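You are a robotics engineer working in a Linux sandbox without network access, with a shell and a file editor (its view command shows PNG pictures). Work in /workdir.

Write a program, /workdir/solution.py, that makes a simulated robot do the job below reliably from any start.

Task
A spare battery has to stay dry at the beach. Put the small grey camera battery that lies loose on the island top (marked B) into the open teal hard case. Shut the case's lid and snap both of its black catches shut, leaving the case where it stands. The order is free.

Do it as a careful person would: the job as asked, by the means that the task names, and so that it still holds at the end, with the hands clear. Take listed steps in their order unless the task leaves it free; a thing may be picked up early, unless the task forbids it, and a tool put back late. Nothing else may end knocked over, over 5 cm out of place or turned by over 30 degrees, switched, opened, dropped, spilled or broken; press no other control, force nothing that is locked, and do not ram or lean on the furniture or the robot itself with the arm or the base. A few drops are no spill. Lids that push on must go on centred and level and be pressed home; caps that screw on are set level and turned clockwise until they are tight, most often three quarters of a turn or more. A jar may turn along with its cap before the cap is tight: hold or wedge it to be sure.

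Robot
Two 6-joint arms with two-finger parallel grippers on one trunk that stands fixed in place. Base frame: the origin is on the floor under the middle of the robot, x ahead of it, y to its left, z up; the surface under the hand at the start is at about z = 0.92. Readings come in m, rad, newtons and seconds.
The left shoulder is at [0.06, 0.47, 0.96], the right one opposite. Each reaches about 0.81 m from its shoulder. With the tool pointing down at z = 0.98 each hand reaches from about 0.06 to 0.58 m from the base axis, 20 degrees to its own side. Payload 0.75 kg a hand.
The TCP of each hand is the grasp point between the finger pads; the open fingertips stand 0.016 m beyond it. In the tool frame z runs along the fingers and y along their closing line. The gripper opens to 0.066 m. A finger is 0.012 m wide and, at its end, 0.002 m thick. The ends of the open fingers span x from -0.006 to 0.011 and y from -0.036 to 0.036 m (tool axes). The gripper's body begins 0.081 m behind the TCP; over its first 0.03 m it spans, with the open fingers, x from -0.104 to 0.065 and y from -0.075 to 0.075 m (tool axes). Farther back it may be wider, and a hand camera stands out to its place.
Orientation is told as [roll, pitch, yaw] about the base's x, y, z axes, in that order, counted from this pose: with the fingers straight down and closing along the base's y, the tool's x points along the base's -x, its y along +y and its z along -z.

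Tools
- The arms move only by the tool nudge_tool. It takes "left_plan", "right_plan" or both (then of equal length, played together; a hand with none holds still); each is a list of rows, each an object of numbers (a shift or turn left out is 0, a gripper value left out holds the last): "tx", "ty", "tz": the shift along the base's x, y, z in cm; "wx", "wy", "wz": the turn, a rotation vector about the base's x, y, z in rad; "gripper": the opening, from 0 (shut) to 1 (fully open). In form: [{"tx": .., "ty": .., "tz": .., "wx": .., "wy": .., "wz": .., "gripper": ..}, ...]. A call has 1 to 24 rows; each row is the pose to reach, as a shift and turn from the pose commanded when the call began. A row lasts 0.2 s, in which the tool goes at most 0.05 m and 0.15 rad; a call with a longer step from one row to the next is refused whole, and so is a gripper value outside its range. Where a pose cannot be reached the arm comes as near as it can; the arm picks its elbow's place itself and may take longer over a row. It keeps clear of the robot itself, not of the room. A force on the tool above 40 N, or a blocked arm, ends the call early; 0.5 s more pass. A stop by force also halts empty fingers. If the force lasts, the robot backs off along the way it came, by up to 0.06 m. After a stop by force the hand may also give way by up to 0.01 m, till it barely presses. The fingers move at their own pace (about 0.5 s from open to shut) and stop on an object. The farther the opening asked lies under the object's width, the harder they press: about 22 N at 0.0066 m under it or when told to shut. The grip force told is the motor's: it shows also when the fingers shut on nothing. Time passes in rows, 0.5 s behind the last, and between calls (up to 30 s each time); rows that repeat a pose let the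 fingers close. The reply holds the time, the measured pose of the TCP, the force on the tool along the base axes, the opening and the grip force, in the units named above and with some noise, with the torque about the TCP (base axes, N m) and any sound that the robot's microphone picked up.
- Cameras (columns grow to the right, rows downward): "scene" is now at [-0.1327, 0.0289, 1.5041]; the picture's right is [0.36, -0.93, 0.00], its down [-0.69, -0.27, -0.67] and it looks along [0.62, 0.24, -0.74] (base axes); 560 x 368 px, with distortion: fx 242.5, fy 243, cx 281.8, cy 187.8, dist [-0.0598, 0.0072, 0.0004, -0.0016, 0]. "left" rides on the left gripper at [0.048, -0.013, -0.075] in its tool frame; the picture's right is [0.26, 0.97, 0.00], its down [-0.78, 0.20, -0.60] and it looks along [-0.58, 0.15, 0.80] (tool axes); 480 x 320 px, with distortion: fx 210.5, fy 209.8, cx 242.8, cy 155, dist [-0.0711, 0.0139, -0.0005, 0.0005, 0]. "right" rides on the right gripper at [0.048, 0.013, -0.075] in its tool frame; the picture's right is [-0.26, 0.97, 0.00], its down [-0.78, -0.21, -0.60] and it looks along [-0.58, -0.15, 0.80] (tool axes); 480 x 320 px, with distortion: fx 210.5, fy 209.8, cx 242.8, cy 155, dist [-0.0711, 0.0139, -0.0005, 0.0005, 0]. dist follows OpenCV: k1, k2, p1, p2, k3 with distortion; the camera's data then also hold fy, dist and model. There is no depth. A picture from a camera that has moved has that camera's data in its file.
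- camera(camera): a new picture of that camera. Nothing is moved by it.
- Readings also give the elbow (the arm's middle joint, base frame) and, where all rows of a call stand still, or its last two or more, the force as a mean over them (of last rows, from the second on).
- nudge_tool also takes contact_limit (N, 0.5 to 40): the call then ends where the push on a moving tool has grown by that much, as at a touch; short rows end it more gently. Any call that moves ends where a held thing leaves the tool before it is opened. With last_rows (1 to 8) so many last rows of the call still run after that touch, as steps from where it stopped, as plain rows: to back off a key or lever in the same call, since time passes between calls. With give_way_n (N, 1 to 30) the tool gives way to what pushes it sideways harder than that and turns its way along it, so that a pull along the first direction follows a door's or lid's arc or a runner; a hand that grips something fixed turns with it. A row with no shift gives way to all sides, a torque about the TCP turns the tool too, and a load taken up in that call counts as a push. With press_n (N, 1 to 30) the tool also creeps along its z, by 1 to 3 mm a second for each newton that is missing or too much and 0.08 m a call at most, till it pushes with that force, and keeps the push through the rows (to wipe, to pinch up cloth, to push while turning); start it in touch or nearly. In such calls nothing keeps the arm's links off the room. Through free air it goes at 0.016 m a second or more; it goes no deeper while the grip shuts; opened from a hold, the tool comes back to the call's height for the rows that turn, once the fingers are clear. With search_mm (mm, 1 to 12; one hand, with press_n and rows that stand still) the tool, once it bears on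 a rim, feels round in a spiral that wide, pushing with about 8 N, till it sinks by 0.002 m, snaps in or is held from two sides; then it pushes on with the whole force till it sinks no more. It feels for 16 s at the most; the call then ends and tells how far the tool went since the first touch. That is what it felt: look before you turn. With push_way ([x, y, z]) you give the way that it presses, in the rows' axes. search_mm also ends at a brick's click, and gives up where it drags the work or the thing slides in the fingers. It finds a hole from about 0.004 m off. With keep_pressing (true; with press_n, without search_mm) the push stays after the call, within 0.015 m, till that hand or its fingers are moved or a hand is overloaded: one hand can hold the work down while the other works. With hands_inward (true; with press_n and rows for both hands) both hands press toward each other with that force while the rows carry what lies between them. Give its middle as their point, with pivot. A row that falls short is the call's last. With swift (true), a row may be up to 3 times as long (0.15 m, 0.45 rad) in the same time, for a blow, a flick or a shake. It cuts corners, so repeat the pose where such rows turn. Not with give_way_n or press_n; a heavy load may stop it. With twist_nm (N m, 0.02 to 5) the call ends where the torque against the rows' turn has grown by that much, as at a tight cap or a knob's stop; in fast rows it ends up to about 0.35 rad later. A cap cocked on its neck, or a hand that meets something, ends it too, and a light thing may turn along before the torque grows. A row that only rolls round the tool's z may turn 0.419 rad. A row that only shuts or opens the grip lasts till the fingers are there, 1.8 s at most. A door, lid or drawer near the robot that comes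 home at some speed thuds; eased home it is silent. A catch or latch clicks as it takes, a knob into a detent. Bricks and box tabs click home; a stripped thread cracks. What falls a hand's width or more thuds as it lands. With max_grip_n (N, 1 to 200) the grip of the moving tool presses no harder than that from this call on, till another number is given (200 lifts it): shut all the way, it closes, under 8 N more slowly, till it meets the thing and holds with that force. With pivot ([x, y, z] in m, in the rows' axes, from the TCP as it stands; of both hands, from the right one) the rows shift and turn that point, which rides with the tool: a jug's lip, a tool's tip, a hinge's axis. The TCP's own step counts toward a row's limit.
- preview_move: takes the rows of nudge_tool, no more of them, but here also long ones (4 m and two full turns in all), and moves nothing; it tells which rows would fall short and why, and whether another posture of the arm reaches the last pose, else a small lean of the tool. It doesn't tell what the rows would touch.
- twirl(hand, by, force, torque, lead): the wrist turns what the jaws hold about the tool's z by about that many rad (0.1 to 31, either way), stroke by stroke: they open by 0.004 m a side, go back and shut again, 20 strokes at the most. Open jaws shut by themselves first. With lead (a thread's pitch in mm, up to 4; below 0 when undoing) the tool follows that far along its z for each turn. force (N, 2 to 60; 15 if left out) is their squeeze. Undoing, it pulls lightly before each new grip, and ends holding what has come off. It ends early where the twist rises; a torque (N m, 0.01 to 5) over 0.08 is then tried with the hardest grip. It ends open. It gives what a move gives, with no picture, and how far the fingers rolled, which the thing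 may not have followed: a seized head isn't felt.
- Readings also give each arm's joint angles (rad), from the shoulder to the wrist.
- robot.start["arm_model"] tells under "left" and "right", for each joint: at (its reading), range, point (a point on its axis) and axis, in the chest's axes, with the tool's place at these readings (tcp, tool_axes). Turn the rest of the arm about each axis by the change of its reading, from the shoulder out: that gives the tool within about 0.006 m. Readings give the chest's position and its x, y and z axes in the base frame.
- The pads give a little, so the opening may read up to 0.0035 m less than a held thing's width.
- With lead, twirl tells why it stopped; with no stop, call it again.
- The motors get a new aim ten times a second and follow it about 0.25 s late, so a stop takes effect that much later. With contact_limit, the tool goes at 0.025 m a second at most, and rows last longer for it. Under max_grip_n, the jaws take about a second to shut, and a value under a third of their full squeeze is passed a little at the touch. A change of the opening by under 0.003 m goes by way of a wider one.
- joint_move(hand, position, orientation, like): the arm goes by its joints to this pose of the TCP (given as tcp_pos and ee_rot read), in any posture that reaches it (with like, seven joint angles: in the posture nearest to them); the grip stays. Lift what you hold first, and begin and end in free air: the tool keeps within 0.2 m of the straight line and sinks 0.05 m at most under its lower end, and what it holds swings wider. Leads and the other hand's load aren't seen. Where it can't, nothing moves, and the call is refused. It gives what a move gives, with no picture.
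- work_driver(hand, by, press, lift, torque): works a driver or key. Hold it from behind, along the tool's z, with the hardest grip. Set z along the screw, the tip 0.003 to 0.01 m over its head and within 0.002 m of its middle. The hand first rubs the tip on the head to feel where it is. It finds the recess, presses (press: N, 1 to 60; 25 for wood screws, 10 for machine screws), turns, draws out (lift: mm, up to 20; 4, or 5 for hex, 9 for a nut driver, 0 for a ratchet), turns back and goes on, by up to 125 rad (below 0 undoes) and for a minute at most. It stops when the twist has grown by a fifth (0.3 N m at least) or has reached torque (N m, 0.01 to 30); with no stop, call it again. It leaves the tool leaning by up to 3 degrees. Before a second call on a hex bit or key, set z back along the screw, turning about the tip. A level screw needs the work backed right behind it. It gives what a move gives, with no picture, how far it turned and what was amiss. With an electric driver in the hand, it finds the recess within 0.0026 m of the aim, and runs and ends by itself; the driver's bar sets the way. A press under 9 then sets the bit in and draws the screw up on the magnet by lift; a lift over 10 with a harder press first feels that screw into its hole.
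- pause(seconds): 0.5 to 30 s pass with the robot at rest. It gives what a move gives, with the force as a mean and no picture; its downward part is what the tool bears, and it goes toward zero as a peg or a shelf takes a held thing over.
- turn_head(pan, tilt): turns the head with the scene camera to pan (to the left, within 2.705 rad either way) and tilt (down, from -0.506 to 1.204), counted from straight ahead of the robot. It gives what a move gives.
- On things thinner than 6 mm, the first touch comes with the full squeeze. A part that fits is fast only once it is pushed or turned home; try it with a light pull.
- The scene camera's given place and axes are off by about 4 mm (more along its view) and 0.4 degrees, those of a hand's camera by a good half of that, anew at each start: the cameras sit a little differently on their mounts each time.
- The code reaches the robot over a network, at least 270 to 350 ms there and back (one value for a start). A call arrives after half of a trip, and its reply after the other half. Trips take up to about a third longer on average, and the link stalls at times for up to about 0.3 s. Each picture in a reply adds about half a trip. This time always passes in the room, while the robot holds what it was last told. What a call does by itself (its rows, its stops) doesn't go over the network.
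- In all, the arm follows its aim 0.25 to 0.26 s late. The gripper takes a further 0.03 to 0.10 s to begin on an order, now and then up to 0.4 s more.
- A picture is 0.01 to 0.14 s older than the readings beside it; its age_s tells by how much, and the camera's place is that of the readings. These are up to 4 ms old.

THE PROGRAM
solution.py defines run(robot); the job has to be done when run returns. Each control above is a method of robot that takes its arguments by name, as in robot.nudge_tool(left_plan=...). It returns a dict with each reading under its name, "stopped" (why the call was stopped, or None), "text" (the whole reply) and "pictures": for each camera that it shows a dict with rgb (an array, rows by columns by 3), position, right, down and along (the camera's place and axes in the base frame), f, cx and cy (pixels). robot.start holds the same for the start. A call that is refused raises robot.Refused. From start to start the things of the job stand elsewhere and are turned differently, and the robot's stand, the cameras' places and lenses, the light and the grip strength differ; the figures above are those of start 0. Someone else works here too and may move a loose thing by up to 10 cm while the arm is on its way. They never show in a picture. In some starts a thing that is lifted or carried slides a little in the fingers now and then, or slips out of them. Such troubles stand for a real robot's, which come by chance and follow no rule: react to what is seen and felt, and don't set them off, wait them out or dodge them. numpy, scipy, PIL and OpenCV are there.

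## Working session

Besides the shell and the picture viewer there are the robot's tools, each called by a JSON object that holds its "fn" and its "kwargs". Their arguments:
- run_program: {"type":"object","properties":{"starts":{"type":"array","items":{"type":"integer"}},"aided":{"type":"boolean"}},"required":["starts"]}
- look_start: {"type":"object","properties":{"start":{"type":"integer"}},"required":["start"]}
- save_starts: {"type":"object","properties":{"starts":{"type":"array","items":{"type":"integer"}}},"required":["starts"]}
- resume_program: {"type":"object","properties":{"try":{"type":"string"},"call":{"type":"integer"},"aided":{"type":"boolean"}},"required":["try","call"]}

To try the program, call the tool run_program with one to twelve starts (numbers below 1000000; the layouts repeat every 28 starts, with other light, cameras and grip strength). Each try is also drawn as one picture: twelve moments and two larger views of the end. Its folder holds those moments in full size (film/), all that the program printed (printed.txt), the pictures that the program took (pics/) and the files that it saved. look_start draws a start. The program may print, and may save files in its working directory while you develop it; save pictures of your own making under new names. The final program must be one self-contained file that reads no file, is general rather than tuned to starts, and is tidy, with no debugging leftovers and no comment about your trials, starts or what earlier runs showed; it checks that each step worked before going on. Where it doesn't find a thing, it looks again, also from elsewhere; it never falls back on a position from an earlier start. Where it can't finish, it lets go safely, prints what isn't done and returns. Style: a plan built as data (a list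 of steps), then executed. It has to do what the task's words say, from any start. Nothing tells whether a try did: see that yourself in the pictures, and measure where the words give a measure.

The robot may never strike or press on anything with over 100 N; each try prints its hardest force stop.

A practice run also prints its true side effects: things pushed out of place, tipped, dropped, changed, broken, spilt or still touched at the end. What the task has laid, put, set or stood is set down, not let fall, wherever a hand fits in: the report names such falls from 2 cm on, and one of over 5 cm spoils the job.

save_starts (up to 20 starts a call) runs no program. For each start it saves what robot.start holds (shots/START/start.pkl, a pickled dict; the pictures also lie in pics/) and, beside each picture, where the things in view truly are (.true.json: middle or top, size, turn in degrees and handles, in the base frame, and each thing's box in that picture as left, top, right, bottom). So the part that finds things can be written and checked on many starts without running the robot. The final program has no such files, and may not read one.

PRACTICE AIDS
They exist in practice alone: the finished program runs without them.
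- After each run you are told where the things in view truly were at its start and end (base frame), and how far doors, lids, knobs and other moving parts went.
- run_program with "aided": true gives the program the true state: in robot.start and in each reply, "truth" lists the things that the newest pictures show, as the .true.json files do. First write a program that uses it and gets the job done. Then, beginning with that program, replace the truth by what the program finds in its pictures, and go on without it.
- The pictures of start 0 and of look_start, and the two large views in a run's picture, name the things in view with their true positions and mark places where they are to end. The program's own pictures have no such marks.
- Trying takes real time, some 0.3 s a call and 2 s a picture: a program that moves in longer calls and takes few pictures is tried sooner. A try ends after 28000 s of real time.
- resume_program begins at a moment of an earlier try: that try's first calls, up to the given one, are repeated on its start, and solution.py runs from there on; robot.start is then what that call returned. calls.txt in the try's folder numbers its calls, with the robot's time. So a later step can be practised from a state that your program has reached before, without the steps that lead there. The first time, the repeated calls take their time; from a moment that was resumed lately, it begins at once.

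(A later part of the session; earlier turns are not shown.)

```bash
cd /workdir; ls runs | tail -9 | tr '\n' ' '
cp solution.py dev/good_015.py; grep -h "nudge_tool \[" runs/015_*/dbg.txt | sed 's/.*nudge_tool//' | sort | uniq -c; sed -n 8,40p runs/015_start9/dbg.txt | cut -c1-150
```

```text
014_start6 015_start0 015_start10 015_start11 015_start3 015_start5 015_start7 015_start8 015_start9      16  ['heard: click']
      8  ['heard: thud']
  path right cost 0.0 heading 0 lean 20 open 0.066
   #10 go_to right err [  1.5 -10.7  -4.1]
   label 0.80
 #11 battery True 0.623 -0.313 hand shift [ 1.7 -2.2 -3.1] err [ 2.2 -1.1  0. ] -3 tilt 0
   #13 glide {'step': 0.04} err [ 1.9  0.2 -1. ]
   label 0.68
 #14 battery True 0.619 -0.312 hand shift [ 3.9 -1.4 -1.1] err [-2.1  0.4  0. ] -3 tilt 0
   #17 settle err [-0.7  0.6  1.9]
   #20 glide {'touching': True} err [-1.  -1.1  1.4]
   #21 grip 0.000 -> 0.0349 33N
   #22 glide {'step': 0.04} err [ 1.  -0.2 -6.8]
  path right cost 2.7 heading 180 lean 35 open 0.052
   #23 big force right [24.9, 24.1, 8.1]
   #24 big force right [24.4, 21.8, 7.2]
   #24 go_to right err [ 1.7 -0.3 -2.9]
 #25 fit q [0.78, 0.83] hand shift [5.8 3.2 5.4] case 0.459 0.021 -86.2 ang [100.4  79.7  80.2] err [ 2.3 -0.3] -0.2 true 100.4 80.0 80.0 dq[-13.  -0.
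   #26 big force right [23.8, 22.4, 7.0]
   #26 settle err [0.4 0.1 0.3]
   #29 glide {'step': 0.02} err [ 1.5 -0.8  4.6]
   #30 glide {'step': 0.02, 'touching': True} err [1.4 1.9 8.9]
   #31 grip 0.052 -> 0.0519 0N
   #34 glide {'step': 0.025} err [-0.1  0.9 -2. ]
   #35 grip 0.066 -> 0.0658 0N
 #36 fit q [0.77, 0.77] hand shift [0.3 0.4 0.1] case 0.458 0.020 -86.4 ang [100.4  79.7  80.2] err [ 1.7 -0.7] -0.4 true 100.4 80.0 80.0 dq[-14.  -0.
   in tray True
   #37 go_to right err [-5.9 -3.1 10.5]
 #39 fit q [0.89, 0.89, 0.89, 0.89] hand shift case 0.459 0.020 -86.0 ang [100.4  79.5  80.4] err [ 2.5 -1.1] 0.0 true 100.4 80.0 80.0
== #39 shut_lid
  path left cost 0.2 heading 30 lean 35 open 0.000
   #41 go_to left err [-4.8  3.7 -6.1]
 #42 fit q [0.9, 0.9] hand shift [-0.9  2.2  4.1] case 0.458 0.018 -85.5 ang [100.4  79.5  80.4] err [ 1.4 -2.9] 0.5 true 100.4 80.0 80.0 dq[ 13.  -2.
   #45 glide {'step': 0.03} err [ 1.3 -1.  -0.6]
   #45 settle err [ 1.3 -1.  -0.6]
```

{"fn": "run_program", "kwargs": {"starts": [12,13,15,16,17,18,19,20], "aided": true}}

```text
start 12: the program ran to its end; ended at 219 s after 127 calls; force stops 0; side effects: none; picture: runs/016_start12/film.png
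truly, at the start (base frame, m): camera battery middle [0.565, -0.343, 0.929], turned 72.0 degrees; hard case middle [0.42, -0.053, 0.945], turned 114.0 degrees; hard case lid middle [0.335, -0.09, 1.037], turned to 100.4 degrees (shut 0.0, open 120.0); left case catch middle [0.522, -0.068, 0.948], turned to 80.0 degrees (shut 0.0, open 80.0); right case catch middle [0.478, 0.033, 0.948], turned to 80.0 degrees (shut 0.0, open 80.0); tripod leg middle [0.69, -0.407, 0.95], turned to -0.0 degrees (shut -60.0, open 60.0)
truly, at the end (base frame, m): hard case middle [0.421, -0.052, 0.945], turned 113.0 degrees; hard case lid middle [0.418, -0.054, 0.977], turned to -0.0 degrees (shut 0.0, open 120.0); left case catch middle [0.507, -0.075, 0.969], turned to 0.0 degrees (shut 0.0, open 80.0); right case catch middle [0.464, 0.026, 0.969], turned to 0.0 degrees (shut 0.0, open 80.0)
truly, parts that move: hard case lid turns from 0 (shut) to 120 (open) degrees: 100.4 at the start, -0 to 100.4 on the way, -0 at the end; left case catch turns from 0 (shut) to 80 (open) degrees: 80 at the start, 0 to 80 on the way, 0 at the end; right case catch turns from 0 (shut) to 80 (open) degrees: 80 at the start, 0 to 80 on the way, 0 at the end; tripod leg turns from -60 (shut) to 60 (open) degrees: -0 at the start, -0 to -0 on the way, 0 at the end; tripod leg turns from -60 (shut) to 60 (open) degrees: -0 at the start, -0 to -0 on the way, -0 at the end; tripod leg turns from -60 (shut) to 60 (open) degrees: -0 at the start, -0 to -0 on the way, -0 at the end; tripod leg turns from -60 (shut) to 60 (open) degrees: -0 at the start, -0 to -0 on the way, -0 at the end; tripod leg turns from -60 (shut) to 60 (open) degrees: -0 at the start, -0 to -0 on the way, -0 at the end
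#21    #21 big force right [22.3, 23.7, 7.1]
#127 The job is done.
#127 cpu 22

start 13: the program ran to its end; ended at 274 s after 152 calls; force stops 0; side effects: none; picture: runs/016_start13/film.png
truly, at the start (base frame, m): camera battery middle [0.555, -0.078, 0.929], turned -115.0 degrees; hard case middle [0.502, 0.122, 0.945], turned -74.0 degrees; hard case lid middle [0.591, 0.147, 1.037], turned to 100.4 degrees (shut 0.0, open 120.0); left case catch middle [0.403, 0.151, 0.948], turned to 80.0 degrees (shut 0.0, open 80.0); right case catch middle [0.433, 0.045, 0.948], turned to 80.0 degrees (shut 0.0, open 80.0)
truly, at the end (base frame, m): hard case middle [0.503, 0.121, 0.945], turned -74.0 degrees; hard case lid middle [0.506, 0.122, 0.977], turned to -0.0 degrees (shut 0.0, open 120.0); left case catch middle [0.42, 0.155, 0.969], turned to 0.0 degrees (shut 0.0, open 80.0); right case catch middle [0.45, 0.049, 0.969], turned to 0.0 degrees (shut 0.0, open 80.0); wallet middle [0.583, 0.44, 0.929], turned -76.0 degrees
truly, parts that move: hard case lid turns from 0 (shut) to 120 (open) degrees: 100.4 at the start, -0 to 100.4 on the way, -0 at the end; left case catch turns from 0 (shut) to 80 (open) degrees: 80 at the start, 0 to 80 on the way, 0 at the end; right case catch turns from 0 (shut) to 80 (open) degrees: 80 at the start, 0 to 80 on the way, 0 at the end; tripod leg turns from -60 (shut) to 60 (open) degrees: 0 at the start, 0 to 0 on the way, 0 at the end; tripod leg turns from -60 (shut) to 60 (open) degrees: -0 at the start, -0 to -0 on the way, -0 at the end; tripod leg turns from -60 (shut) to 60 (open) degrees: -0 at the start, -0 to -0 on the way, -0 at the end; tripod leg turns from -60 (shut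) to 60 (open) degrees: -0 at the start, -0 to -0 on the way, -0 at the end; tripod leg turns from -60 (shut) to 60 (open) degrees: -0 at the start, -0 to -0 on the way, -0 at the end
#152 The job is done.
#152 cpu 19

start 15: the program ran to its end; ended at 264 s after 153 calls; force stops 0; side effects: none; picture: runs/016_start15/film.png
truly, at the start (base frame, m): camera battery middle [0.52, -0.23, 0.929], turned 145.0 degrees; hard case middle [0.587, 0.166, 0.945], turned -140.0 degrees; hard case lid middle [0.646, 0.095, 1.037], turned to 100.4 degrees (shut 0.0, open 120.0); left case catch middle [0.572, 0.268, 0.948], turned to 80.0 degrees (shut 0.0, open 80.0); right case catch middle [0.488, 0.198, 0.948], turned to 80.0 degrees (shut 0.0, open 80.0); tripod leg middle [0.69, -0.407, 0.95], turned to -0.0 degrees (shut -60.0, open 60.0)
truly, at the end (base frame, m): hard case middle [0.588, 0.165, 0.945], turned -140.0 degrees; hard case lid middle [0.59, 0.162, 0.977], turned to -0.0 degrees (shut 0.0, open 120.0); left case catch middle [0.585, 0.255, 0.969], turned to 0.1 degrees (shut 0.0, open 80.0); right case catch middle [0.501, 0.184, 0.969], turned to 0.0 degrees (shut 0.0, open 80.0)
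truly, parts that move: hard case lid turns from 0 (shut) to 120 (open) degrees: 100.4 at the start, -0 to 100.4 on the way, -0 at the end; left case catch turns from 0 (shut) to 80 (open) degrees: 80 at the start, 0.1 to 80 on the way, 0.1 at the end; right case catch turns from 0 (shut) to 80 (open) degrees: 80 at the start, 0 to 80 on the way, 0 at the end; tripod leg turns from -60 (shut) to 60 (open) degrees: -0 at the start, -0 to -0 on the way, -0 at the end; tripod leg turns from -60 (shut) to 60 (open) degrees: -0 at the start, -0 to -0 on the way, -0 at the end; tripod leg turns from -60 (shut) to 60 (open) degrees: 0 at the start, 0 to 0 on the way, 0 at the end; tripod leg turns from -60 (shut) to 60 (open) degrees: -0 at the start, -0 to -0 on the way, -0 at the end; tripod leg turns from -60 (shut) to 60 (open) degrees: -0 at the start, -0 to -0 on the way, -0 at the end
#48    #48 big force left [29.5, -16.4, 6.2]
#153 The job is done.
#153 cpu 21

start 16: the program ran to its end; ended at 266 s after 149 calls; force stops 0; side effects: none; picture: runs/016_start16/film.png
truly, at the start (base frame, m): camera battery middle [0.504, -0.106, 0.929], turned 108.0 degrees; hard case middle [0.511, 0.274, 0.945], turned -33.0 degrees; hard case lid middle [0.562, 0.352, 1.037], turned to 100.4 degrees (shut 0.0, open 120.0); left case catch middle [0.417, 0.23, 0.948], turned to 80.0 degrees (shut 0.0, open 80.0); right case catch middle [0.509, 0.17, 0.948], turned to 80.0 degrees (shut 0.0, open 80.0)
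truly, at the end (base frame, m): hard case middle [0.515, 0.273, 0.945], turned -34.0 degrees; hard case lid middle [0.517, 0.276, 0.977], turned to -0.0 degrees (shut 0.0, open 120.0); left case catch middle [0.43, 0.245, 0.969], turned to 0.0 degrees (shut 0.0, open 80.0); right case catch middle [0.522, 0.184, 0.969], turned to 0.0 degrees (shut 0.0, open 80.0)
truly, parts that move: hard case lid turns from 0 (shut) to 120 (open) degrees: 100.4 at the start, -0 to 100.5 on the way, -0 at the end; left case catch turns from 0 (shut) to 80 (open) degrees: 80 at the start, 0 to 80 on the way, 0 at the end; right case catch turns from 0 (shut) to 80 (open) degrees: 80 at the start, 0 to 80 on the way, 0 at the end; tripod leg turns from -60 (shut) to 60 (open) degrees: 0 at the start, 0 to 0 on the way, 0 at the end; tripod leg turns from -60 (shut) to 60 (open) degrees: -0 at the start, -0 to -0 on the way, -0 at the end; tripod leg turns from -60 (shut) to 60 (open) degrees: -0 at the start, -0 to -0 on the way, -0 at the end; tripod leg turns from -60 (shut) to 60 (open) degrees: -0 at the start, -0 to -0 on the way, -0 at the end; tripod leg turns from -60 (shut) to 60 (open) degrees: -0 at the start, -0 to -0 on the way, -0 at the end
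#149 The job is done.
#149 cpu 19

start 17: the program ran to its end; ended at 234 s after 123 calls; force stops 0; side effects: none; picture: runs/016_start17/film.png
truly, at the start (base frame, m): camera battery middle [0.495, -0.086, 0.929], turned -44.0 degrees; hard case middle [0.533, 0.221, 0.945], turned -1.0 degrees; hard case lid middle [0.534, 0.314, 1.037], turned to 100.4 degrees (shut 0.0, open 120.0); left case catch middle [0.477, 0.134, 0.948], turned to 80.0 degrees (shut 0.0, open 80.0); right case catch middle [0.587, 0.133, 0.948], turned to 80.0 degrees (shut 0.0, open 80.0)
truly, at the end (base frame, m): hard case middle [0.538, 0.216, 0.945], turned 0.0 degrees; hard case lid middle [0.538, 0.219, 0.977], turned to -0.0 degrees (shut 0.0, open 120.0); left case catch middle [0.483, 0.145, 0.969], turned to 0.0 degrees (shut 0.0, open 80.0); right case catch middle [0.593, 0.146, 0.969], turned to 0.0 degrees (shut 0.0, open 80.0); wallet middle [0.543, 0.49, 0.929], turned -76.0 degrees
truly, parts that move: hard case lid turns from 0 (shut) to 120 (open) degrees: 100.4 at the start, -0 to 100.4 on the way, -0 at the end; left case catch turns from 0 (shut) to 80 (open) degrees: 80 at the start, 0 to 80 on the way, 0 at the end; right case catch turns from 0 (shut) to 80 (open) degrees: 80 at the start, 0 to 80 on the way, 0 at the end; tripod leg turns from -60 (shut) to 60 (open) degrees: 0 at the start, 0 to 0 on the way, 0 at the end; tripod leg turns from -60 (shut) to 60 (open) degrees: -0 at the start, -0 to -0 on the way, -0 at the end; tripod leg turns from -60 (shut) to 60 (open) degrees: -0 at the start, -0 to -0 on the way, -0 at the end; tripod leg turns from -60 (shut) to 60 (open) degrees: -0 at the start, -0 to -0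 on the way, -0 at the end; tripod leg turns from -60 (shut) to 60 (open) degrees: -0 at the start, -0 to -0 on the way, -0 at the end
#123 The job is done.
#123 cpu 18

start 18: the program ran to its end; ended at 206 s after 120 calls; force stops 0; side effects: none; picture: runs/016_start18/film.png
truly, at the start (base frame, m): camera battery middle [0.483, -0.208, 0.929], turned -140.0 degrees; hard case middle [0.413, 0.065, 0.945], turned -69.0 degrees; hard case lid middle [0.5, 0.099, 1.037], turned to 100.4 degrees (shut 0.0, open 120.0); left case catch middle [0.312, 0.084, 0.948], turned to 80.0 degrees (shut 0.0, open 80.0); right case catch middle [0.352, -0.018, 0.948], turned to 80.0 degrees (shut 0.0, open 80.0); wallet middle [0.6, 0.4, 0.929], turned -76.0 degrees; tripod leg middle [0.64, -0.357, 0.95], turned to -0.0 degrees (shut -60.0, open 60.0); tripod leg middle [0.672, -0.342, 0.996], turned to -0.0 degrees (shut -60.0, open 60.0); tripod head middle [0.722, -0.334, 1.132], turned to 12.0 degrees (shut -45.0, open 45.0); tripod leg middle [0.705, -0.326, 1.042], turned to -0.0 degrees (shut -60.0, open 60.0)
truly, at the end (base frame, m): hard case middle [0.413, 0.063, 0.945], turned -68.0 degrees; hard case lid middle [0.417, 0.065, 0.977], turned to -0.0 degrees (shut 0.0, open 120.0); left case catch middle [0.328, 0.089, 0.969], turned to 0.1 degrees (shut 0.0, open 80.0); right case catch middle [0.368, -0.014, 0.969], turned to 0.0 degrees (shut 0.0, open 80.0); wallet middle [0.6, 0.4, 0.929], turned -76.0 degrees
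truly, parts that move: hard case lid turns from 0 (shut) to 120 (open) degrees: 100.4 at the start, -0 to 100.4 on the way, -0 at the end; left case catch turns from 0 (shut) to 80 (open) degrees: 80 at the start, 0.1 to 80 on the way, 0.1 at the end; right case catch turns from 0 (shut) to 80 (open) degrees: 80 at the start, 0 to 80 on the way, 0 at the end; tripod leg turns from -60 (shut) to 60 (open) degrees: -0 at the start, -0 to -0 on the way, -0 at the end; tripod leg turns from -60 (shut) to 60 (open) degrees: -0 at the start, -0 to -0 on the way, -0 at the end; tripod head turns from -45 (shut) to 45 (open) degrees: 12 at the start, 12 to 12 on the way, 12 at the end; tripod leg turns from -60 (shut) to 60 (open) degrees: -0 at the start, -0 to -0 on the way, -0 at the end; tripod leg turns from -60 (shut) to 60 (open) degrees: 0 at the start, 0 to 0 on the way, 0 at the end
#120 The job is done.
#120 cpu 15

start 19: the program ran to its end; ended at 262 s after 147 calls; force stops 0; side effects: none; picture: runs/016_start19/film.png
truly, at the start (base frame, m): camera battery middle [0.675, -0.279, 0.929], turned 41.0 degrees; hard case middle [0.47, 0.061, 0.945], turned -66.0 degrees; hard case lid middle [0.555, 0.098, 1.037], turned to 100.4 degrees (shut 0.0, open 120.0); left case catch middle [0.368, 0.076, 0.948], turned to 80.0 degrees (shut 0.0, open 80.0); right case catch middle [0.412, -0.025, 0.948], turned to 80.0 degrees (shut 0.0, open 80.0)
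truly, at the end (base frame, m): hard case middle [0.47, 0.058, 0.945], turned -67.0 degrees; hard case lid middle [0.474, 0.06, 0.977], turned to -0.0 degrees (shut 0.0, open 120.0); left case catch middle [0.384, 0.082, 0.969], turned to 0.0 degrees (shut 0.0, open 80.0); right case catch middle [0.427, -0.02, 0.969], turned to 0.0 degrees (shut 0.0, open 80.0)
truly, parts that move: hard case lid turns from 0 (shut) to 120 (open) degrees: 100.4 at the start, -0 to 100.4 on the way, -0 at the end; left case catch turns from 0 (shut) to 80 (open) degrees: 80 at the start, 0 to 80 on the way, 0 at the end; right case catch turns from 0 (shut) to 80 (open) degrees: 80 at the start, 0 to 80 on the way, 0 at the end; tripod leg turns from -60 (shut) to 60 (open) degrees: -0 at the start, -0 to -0 on the way, -0 at the end; tripod leg turns from -60 (shut) to 60 (open) degrees: -0 at the start, -0 to -0 on the way, -0 at the end; tripod leg turns from -60 (shut) to 60 (open) degrees: -0 at the start, -0 to -0 on the way, -0 at the end; tripod leg turns from -60 (shut) to 60 (open) degrees: -0 at the start, -0 to -0 on the way, -0 at the end; tripod leg turns from -60 (shut) to 60 (open) degrees: 0 at the start, 0 to 0 on the way, 0 at the end
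#147 The job is done.
#147 cpu 22

start 20: the program ran to its end; ended at 275 s after 153 calls; force stops 0; side effects: none; picture: runs/016_start20/film.png
truly, at the start (base frame, m): camera battery middle [0.49, -0.143, 0.929], turned -149.0 degrees; hard case middle [0.525, 0.198, 0.945], turned 145.0 degrees; hard case lid middle [0.471, 0.122, 1.037], turned to 100.4 degrees (shut 0.0, open 120.0); left case catch middle [0.62, 0.238, 0.948], turned to 80.0 degrees (shut 0.0, open 80.0); right case catch middle [0.531, 0.302, 0.948], turned to 80.0 degrees (shut 0.0, open 80.0)
truly, at the end (base frame, m): hard case middle [0.53, 0.198, 0.945], turned 144.0 degrees; hard case lid middle [0.528, 0.195, 0.977], turned to -0.0 degrees (shut 0.0, open 120.0); left case catch middle [0.616, 0.223, 0.969], turned to 0.0 degrees (shut 0.0, open 80.0); right case catch middle [0.526, 0.287, 0.969], turned to 0.0 degrees (shut 0.0, open 80.0); wallet middle [0.616, 0.44, 0.929], turned -76.0 degrees
truly, parts that move: hard case lid turns from 0 (shut) to 120 (open) degrees: 100.4 at the start, -0 to 100.4 on the way, -0 at the end; left case catch turns from 0 (shut) to 80 (open) degrees: 80 at the start, 0 to 80 on the way, 0 at the end; right case catch turns from 0 (shut) to 80 (open) degrees: 80 at the start, 0 to 80 on the way, 0 at the end; tripod leg turns from -60 (shut) to 60 (open) degrees: -0 at the start, -0 to -0 on the way, -0 at the end; tripod leg turns from -60 (shut) to 60 (open) degrees: -0 at the start, -0 to -0 on the way, -0 at the end; tripod leg turns from -60 (shut) to 60 (open) degrees: 0 at the start, 0 to 0 on the way, 0 at the end; tripod leg turns from -60 (shut) to 60 (open) degrees: -0 at the start, -0 to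 -0 on the way, -0 at the end; tripod leg turns from -60 (shut) to 60 (open) degrees: -0 at the start, -0 to -0 on the way, -0 at the end
#153 The job is done.
#153 cpu 20
```

{"fn": "run_program", "kwargs": {"starts": [21,22,23,24,25,26,27], "aided": true}}

```text
start 21: the program ran to its end; ended at 263 s after 153 calls; force stops 0; side effects: none; picture: runs/017_start21/film.png
truly, at the start (base frame, m): camera battery middle [0.574, -0.025, 0.929], turned -160.0 degrees; hard case middle [0.404, 0.147, 0.945], turned -109.0 degrees; hard case lid middle [0.492, 0.117, 1.037], turned to 100.4 degrees (shut 0.0, open 120.0); left case catch middle [0.339, 0.227, 0.948], turned to 80.0 degrees (shut 0.0, open 80.0); right case catch middle [0.303, 0.123, 0.948], turned to 80.0 degrees (shut 0.0, open 80.0)
truly, at the end (base frame, m): hard case middle [0.404, 0.145, 0.945], turned -109.0 degrees; hard case lid middle [0.408, 0.144, 0.977], turned to -0.0 degrees (shut 0.0, open 120.0); left case catch middle [0.356, 0.22, 0.969], turned to 0.0 degrees (shut 0.0, open 80.0); right case catch middle [0.32, 0.116, 0.969], turned to 0.1 degrees (shut 0.0, open 80.0)
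truly, parts that move: hard case lid turns from 0 (shut) to 120 (open) degrees: 100.4 at the start, -0 to 100.4 on the way, -0 at the end; left case catch turns from 0 (shut) to 80 (open) degrees: 80 at the start, 0 to 80 on the way, 0 at the end; right case catch turns from 0 (shut) to 80 (open) degrees: 80 at the start, 0.1 to 80 on the way, 0.1 at the end; tripod leg turns from -60 (shut) to 60 (open) degrees: 0 at the start, 0 to 0 on the way, 0 at the end; tripod leg turns from -60 (shut) to 60 (open) degrees: -0 at the start, -0 to -0 on the way, -0 at the end; tripod leg turns from -60 (shut) to 60 (open) degrees: -0 at the start, -0 to -0 on the way, -0 at the end; tripod leg turns from -60 (shut) to 60 (open) degrees: -0 at the start, -0 to -0 on the way, -0 at the end; tripod leg turns from -60 (shut) to 60 (open) degrees: -0 at the start, -0 to -0 on the way, -0 at the end
#153 The job is done.
#153 cpu 20

start 22: the program ran to its end; ended at 279 s after 146 calls; force stops 0; side effects: none; picture: runs/017_start22/film.png
truly, at the start (base frame, m): camera battery middle [0.448, -0.04, 0.929], turned -120.0 degrees; hard case middle [0.457, 0.146, 0.945], turned -144.0 degrees; hard case lid middle [0.511, 0.071, 1.037], turned to 100.4 degrees (shut 0.0, open 120.0); left case catch middle [0.451, 0.249, 0.948], turned to 80.0 degrees (shut 0.0, open 80.0); right case catch middle [0.361, 0.185, 0.948], turned to 80.0 degrees (shut 0.0, open 80.0)
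truly, at the end (base frame, m): hard case middle [0.458, 0.144, 0.945], turned -144.0 degrees; hard case lid middle [0.46, 0.141, 0.977], turned to -0.0 degrees (shut 0.0, open 120.0); left case catch middle [0.462, 0.233, 0.969], turned to 0.0 degrees (shut 0.0, open 80.0); right case catch middle [0.372, 0.169, 0.969], turned to 0.0 degrees (shut 0.0, open 80.0)
truly, parts that move: hard case lid turns from 0 (shut) to 120 (open) degrees: 100.4 at the start, -0 to 100.7 on the way, -0 at the end; left case catch turns from 0 (shut) to 80 (open) degrees: 80 at the start, 0 to 80 on the way, 0 at the end; right case catch turns from 0 (shut) to 80 (open) degrees: 80 at the start, 0 to 80 on the way, 0 at the end; tripod leg turns from -60 (shut) to 60 (open) degrees: -0 at the start, -0 to -0 on the way, -0 at the end; tripod leg turns from -60 (shut) to 60 (open) degrees: -0 at the start, -0 to -0 on the way, -0 at the end; island top drawer slides from 0 (shut) to 380 (open) mm: 0 at the start, 0 to 0 on the way, 0 at the end; tripod leg turns from -60 (shut) to 60 (open) degrees: 0 at the start, 0 to 0 on the way, 0 at the end; tripod leg turns from -60 (shut) to 60 (open) degrees: -0 at the start, -0 to -0 on the way, -0 at the end
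#146 The job is done.
#146 cpu 19

start 23: the program ran to its end; ended at 276 s after 149 calls; force stops 0; side effects: none; picture: runs/017_start23/film.png
truly, at the start (base frame, m): camera battery middle [0.432, -0.141, 0.929], turned 28.0 degrees; hard case middle [0.446, 0.055, 0.945], turned -118.0 degrees; hard case lid middle [0.528, 0.012, 1.037], turned to 100.4 degrees (shut 0.0, open 120.0); left case catch middle [0.393, 0.145, 0.948], turned to 80.0 degrees (shut 0.0, open 80.0); right case catch middle [0.342, 0.047, 0.948], turned to 80.0 degrees (shut 0.0, open 80.0); tripod leg middle [0.64, -0.457, 0.95], turned to -0.0 degrees (shut -60.0, open 60.0); tripod leg middle [0.672, -0.442, 0.996], turned to -0.0 degrees (shut -60.0, open 60.0); tripod leg middle [0.705, -0.426, 1.042], turned to -0.0 degrees (shut -60.0, open 60.0); tripod head middle [0.722, -0.434, 1.132], turned to 12.0 degrees (shut -45.0, open 45.0); wallet middle [0.639, 0.34, 0.929], turned -76.0 degrees; flexible tripod middle [0.73, -0.422, 1.096], turned -90.0 degrees
truly, at the end (base frame, m): hard case middle [0.445, 0.053, 0.945], turned -117.0 degrees; hard case lid middle [0.449, 0.051, 0.977], turned to -0.0 degrees (shut 0.0, open 120.0); left case catch middle [0.408, 0.134, 0.969], turned to 0.0 degrees (shut 0.0, open 80.0); right case catch middle [0.358, 0.036, 0.969], turned to 0.0 degrees (shut 0.0, open 80.0); tripod leg middle [0.64, -0.457, 0.95], turned to -0.0 degrees (shut -60.0, open 60.0); tripod leg middle [0.672, -0.442, 0.996], turned to -0.0 degrees (shut -60.0, open 60.0)
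truly, parts that move: hard case lid turns from 0 (shut) to 120 (open) degrees: 100.4 at the start, -0 to 100.5 on the way, -0 at the end; left case catch turns from 0 (shut) to 80 (open) degrees: 80 at the start, 0 to 80 on the way, 0 at the end; right case catch turns from 0 (shut) to 80 (open) degrees: 80 at the start, 0 to 80 on the way, 0 at the end; tripod leg turns from -60 (shut) to 60 (open) degrees: -0 at the start, -0 to -0 on the way, -0 at the end; tripod leg turns from -60 (shut) to 60 (open) degrees: -0 at the start, -0 to -0 on the way, -0 at the end; tripod leg turns from -60 (shut) to 60 (open) degrees: -0 at the start, -0 to -0 on the way, -0 at the end; tripod head turns from -45 (shut) to 45 (open) degrees: 12 at the start, 12 to 12 on the way, 12 at the end; tripod leg turns from -60 (shut) to 60 (open) degrees: 0 at the start, 0 to 0 on the way, 0 at the end
#149 The job is done.
#149 cpu 21

start 24: the program ran to its end; ended at 288 s after 154 calls; force stops 0; side effects: none; picture: runs/017_start24/film.png
truly, at the start (base frame, m): camera battery middle [0.473, -0.216, 0.929], turned 114.0 degrees; hard case middle [0.417, 0.108, 0.945], turned 17.0 degrees; hard case lid middle [0.39, 0.197, 1.037], turned to 100.4 degrees (shut 0.0, open 120.0); left case catch middle [0.391, 0.008, 0.948], turned to 80.0 degrees (shut 0.0, open 80.0); right case catch middle [0.496, 0.04, 0.948], turned to 80.0 degrees (shut 0.0, open 80.0); wallet middle [0.608, 0.29, 0.929], turned -76.0 degrees; tripod leg middle [0.69, -0.507, 0.95], turned to -0.0 degrees (shut -60.0, open 60.0)
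truly, at the end (base frame, m): hard case middle [0.419, 0.109, 0.945], turned 17.0 degrees; hard case lid middle [0.417, 0.113, 0.977], turned to -0.0 degrees (shut 0.0, open 120.0); left case catch middle [0.387, 0.026, 0.969], turned to 0.0 degrees (shut 0.0, open 80.0); right case catch middle [0.492, 0.058, 0.969], turned to 0.0 degrees (shut 0.0, open 80.0)
truly, parts that move: hard case lid turns from 0 (shut) to 120 (open) degrees: 100.4 at the start, -0 to 100.4 on the way, -0 at the end; left case catch turns from 0 (shut) to 80 (open) degrees: 80 at the start, 0 to 80 on the way, 0 at the end; right case catch turns from 0 (shut) to 80 (open) degrees: 80 at the start, 0 to 80 on the way, 0 at the end; tripod leg turns from -60 (shut) to 60 (open) degrees: -0 at the start, -0 to -0 on the way, -0 at the end; tripod leg turns from -60 (shut) to 60 (open) degrees: 0 at the start, 0 to 0 on the way, 0 at the end; tripod leg turns from -60 (shut) to 60 (open) degrees: -0 at the start, -0 to -0 on the way, -0 at the end; tripod leg turns from -60 (shut) to 60 (open) degrees: -0 at the start, -0 to -0 on the way, -0 at the end; tripod leg turns from -60 (shut) to 60 (open) degrees: -0 at the start, -0 to -0 on the way, -0 at the end
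#109 Trying to raise the other catch: the case is not where it was.
#154 The job is done.
#154 cpu 29

start 25: the program ran to its end; ended at 215 s after 129 calls; force stops 0; side effects: none; picture: runs/017_start25/film.png
truly, at the start (base frame, m): camera battery middle [0.449, -0.08, 0.929], turned -136.0 degrees; hard case middle [0.573, 0.157, 0.945], turned -108.0 degrees; hard case lid middle [0.662, 0.128, 1.037], turned to 100.4 degrees (shut 0.0, open 120.0); left case catch middle [0.506, 0.235, 0.948], turned to 80.0 degrees (shut 0.0, open 80.0); right case catch middle [0.473, 0.131, 0.948], turned to 80.0 degrees (shut 0.0, open 80.0); tripod leg middle [0.64, -0.357, 0.95], turned to -0.0 degrees (shut -60.0, open 60.0); tripod leg middle [0.672, -0.342, 0.996], turned to -0.0 degrees (shut -60.0, open 60.0); tripod head middle [0.722, -0.334, 1.132], turned to 12.0 degrees (shut -45.0, open 45.0); tripod leg middle [0.705, -0.326, 1.042], turned to -0.0 degrees (shut -60.0, open 60.0)
truly, at the end (base frame, m): hard case middle [0.577, 0.157, 0.945], turned -109.0 degrees; hard case lid middle [0.581, 0.156, 0.977], turned to -0.0 degrees (shut 0.0, open 120.0); left case catch middle [0.529, 0.232, 0.969], turned to 0.0 degrees (shut 0.0, open 80.0); right case catch middle [0.493, 0.128, 0.969], turned to 0.1 degrees (shut 0.0, open 80.0); wallet middle [0.6, 0.533, 0.929], turned -76.0 degrees; tripod leg middle [0.64, -0.357, 0.95], turned to -0.0 degrees (shut -60.0, open 60.0)
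truly, parts that move: hard case lid turns from 0 (shut) to 120 (open) degrees: 100.4 at the start, -0 to 100.4 on the way, -0 at the end; left case catch turns from 0 (shut) to 80 (open) degrees: 80 at the start, 0 to 80 on the way, 0 at the end; right case catch turns from 0 (shut) to 80 (open) degrees: 80 at the start, 0.1 to 80 on the way, 0.1 at the end; tripod leg turns from -60 (shut) to 60 (open) degrees: -0 at the start, -0 to -0 on the way, -0 at the end; tripod leg turns from -60 (shut) to 60 (open) degrees: -0 at the start, -0 to -0 on the way, -0 at the end; tripod head turns from -45 (shut) to 45 (open) degrees: 12 at the start, 12 to 12 on the way, 12 at the end; tripod leg turns from -60 (shut) to 60 (open) degrees: -0 at the start, -0 to -0 on the way, -0 at the end; tripod leg turns from -60 (shut) to 60 (open) degrees: 0 at the start, 0 to 0 on the way, 0 at the end
#21    #21 big force left [27.5, -17.7, 5.7]
#23    #23 big force left [27.6, -18.0, 6.9]
#129 The job is done.
#129 cpu 16

start 26: the program ran to its end; ended at 268 s after 149 calls; force stops 0; side effects: none; picture: runs/017_start26/film.png
truly, at the start (base frame, m): camera battery middle [0.504, -0.092, 0.929], turned -77.0 degrees; hard case middle [0.406, 0.101, 0.945], turned 101.0 degrees; hard case lid middle [0.315, 0.084, 1.037], turned to 100.4 degrees (shut 0.0, open 120.0); left case catch middle [0.502, 0.063, 0.948], turned to 80.0 degrees (shut 0.0, open 80.0); right case catch middle [0.482, 0.171, 0.948], turned to 80.0 degrees (shut 0.0, open 80.0); tripod leg middle [0.64, -0.457, 0.95], turned to -0.0 degrees (shut -60.0, open 60.0); tripod leg middle [0.672, -0.442, 0.996], turned to -0.0 degrees (shut -60.0, open 60.0); tripod leg middle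 [0.705, -0.426, 1.042], turned to -0.0 degrees (shut -60.0, open 60.0); tripod head middle [0.722, -0.434, 1.132], turned to 12.0 degrees (shut -45.0, open 45.0); wallet middle [0.6, 0.269, 0.929], turned -76.0 degrees; flexible tripod middle [0.73, -0.422, 1.096], turned -90.0 degrees
truly, at the end (base frame, m): hard case middle [0.411, 0.099, 0.945], turned 99.0 degrees; hard case lid middle [0.407, 0.098, 0.977], turned to -0.0 degrees (shut 0.0, open 120.0); left case catch middle [0.489, 0.056, 0.969], turned to 0.0 degrees (shut 0.0, open 80.0); right case catch middle [0.471, 0.164, 0.969], turned to 0.0 degrees (shut 0.0, open 80.0); tripod leg middle [0.64, -0.457, 0.95], turned to -0.0 degrees (shut -60.0, open 60.0); tripod leg middle [0.672, -0.442, 0.996], turned to -0.0 degrees (shut -60.0, open 60.0)
truly, parts that move: hard case lid turns from 0 (shut) to 120 (open) degrees: 100.4 at the start, -0 to 100.5 on the way, -0 at the end; left case catch turns from 0 (shut) to 80 (open) degrees: 80 at the start, 0 to 80 on the way, 0 at the end; right case catch turns from 0 (shut) to 80 (open) degrees: 80 at the start, 0 to 80 on the way, 0 at the end; tripod leg turns from -60 (shut) to 60 (open) degrees: -0 at the start, -0 to -0 on the way, -0 at the end; tripod leg turns from -60 (shut) to 60 (open) degrees: -0 at the start, -0 to -0 on the way, -0 at the end; tripod leg turns from -60 (shut) to 60 (open) degrees: -0 at the start, -0 to -0 on the way, -0 at the end; tripod head turns from -45 (shut) to 45 (open) degrees: 12 at the start, 12 to 12 on the way, 12 at the end; tripod leg turns from -60 (shut) to 60 (open) degrees: 0 at the start, 0 to 0 on the way, 0 at the end
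#149 The job is done.
#149 cpu 23

start 27: the program ran to its end; ended at 242 s after 143 calls; force stops 0; side effects: none; picture: runs/017_start27/film.png
truly, at the start (base frame, m): camera battery middle [0.53, -0.23, 0.929], turned 125.0 degrees; hard case middle [0.476, -0.036, 0.945], turned -14.0 degrees; hard case lid middle [0.498, 0.054, 1.037], turned to 100.4 degrees (shut 0.0, open 120.0); left case catch middle [0.402, -0.108, 0.948], turned to 80.0 degrees (shut 0.0, open 80.0); right case catch middle [0.509, -0.134, 0.948], turned to 80.0 degrees (shut 0.0, open 80.0); wallet middle [0.6, 0.368, 0.929], turned -76.0 degrees
truly, at the end (base frame, m): hard case middle [0.482, -0.033, 0.945], turned -14.0 degrees; hard case lid middle [0.483, -0.03, 0.977], turned to -0.0 degrees (shut 0.0, open 120.0); left case catch middle [0.413, -0.089, 0.969], turned to 0.0 degrees (shut 0.0, open 80.0); right case catch middle [0.519, -0.114, 0.969], turned to 0.0 degrees (shut 0.0, open 80.0); wallet middle [0.6, 0.368, 0.929], turned -76.0 degrees
truly, parts that move: hard case lid turns from 0 (shut) to 120 (open) degrees: 100.4 at the start, -0 to 100.6 on the way, -0 at the end; left case catch turns from 0 (shut) to 80 (open) degrees: 80 at the start, 0 to 80 on the way, 0 at the end; right case catch turns from 0 (shut) to 80 (open) degrees: 80 at the start, 0 to 80 on the way, 0 at the end; tripod leg turns from -60 (shut) to 60 (open) degrees: -0 at the start, -0 to -0 on the way, -0 at the end; tripod leg turns from -60 (shut) to 60 (open) degrees: -0 at the start, -0 to -0 on the way, -0 at the end; tripod leg turns from -60 (shut) to 60 (open) degrees: 0 at the start, 0 to 0 on the way, 0 at the end; tripod leg turns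 from -60 (shut) to 60 (open) degrees: -0 at the start, -0 to -0 on the way, -0 at the end; tripod leg turns from -60 (shut) to 60 (open) degrees: -0 at the start, -0 to -0 on the way, -0 at the end
#23    #23 big force right [24.4, 22.7, 6.6]
#143 The job is done.
#143 cpu 15
```

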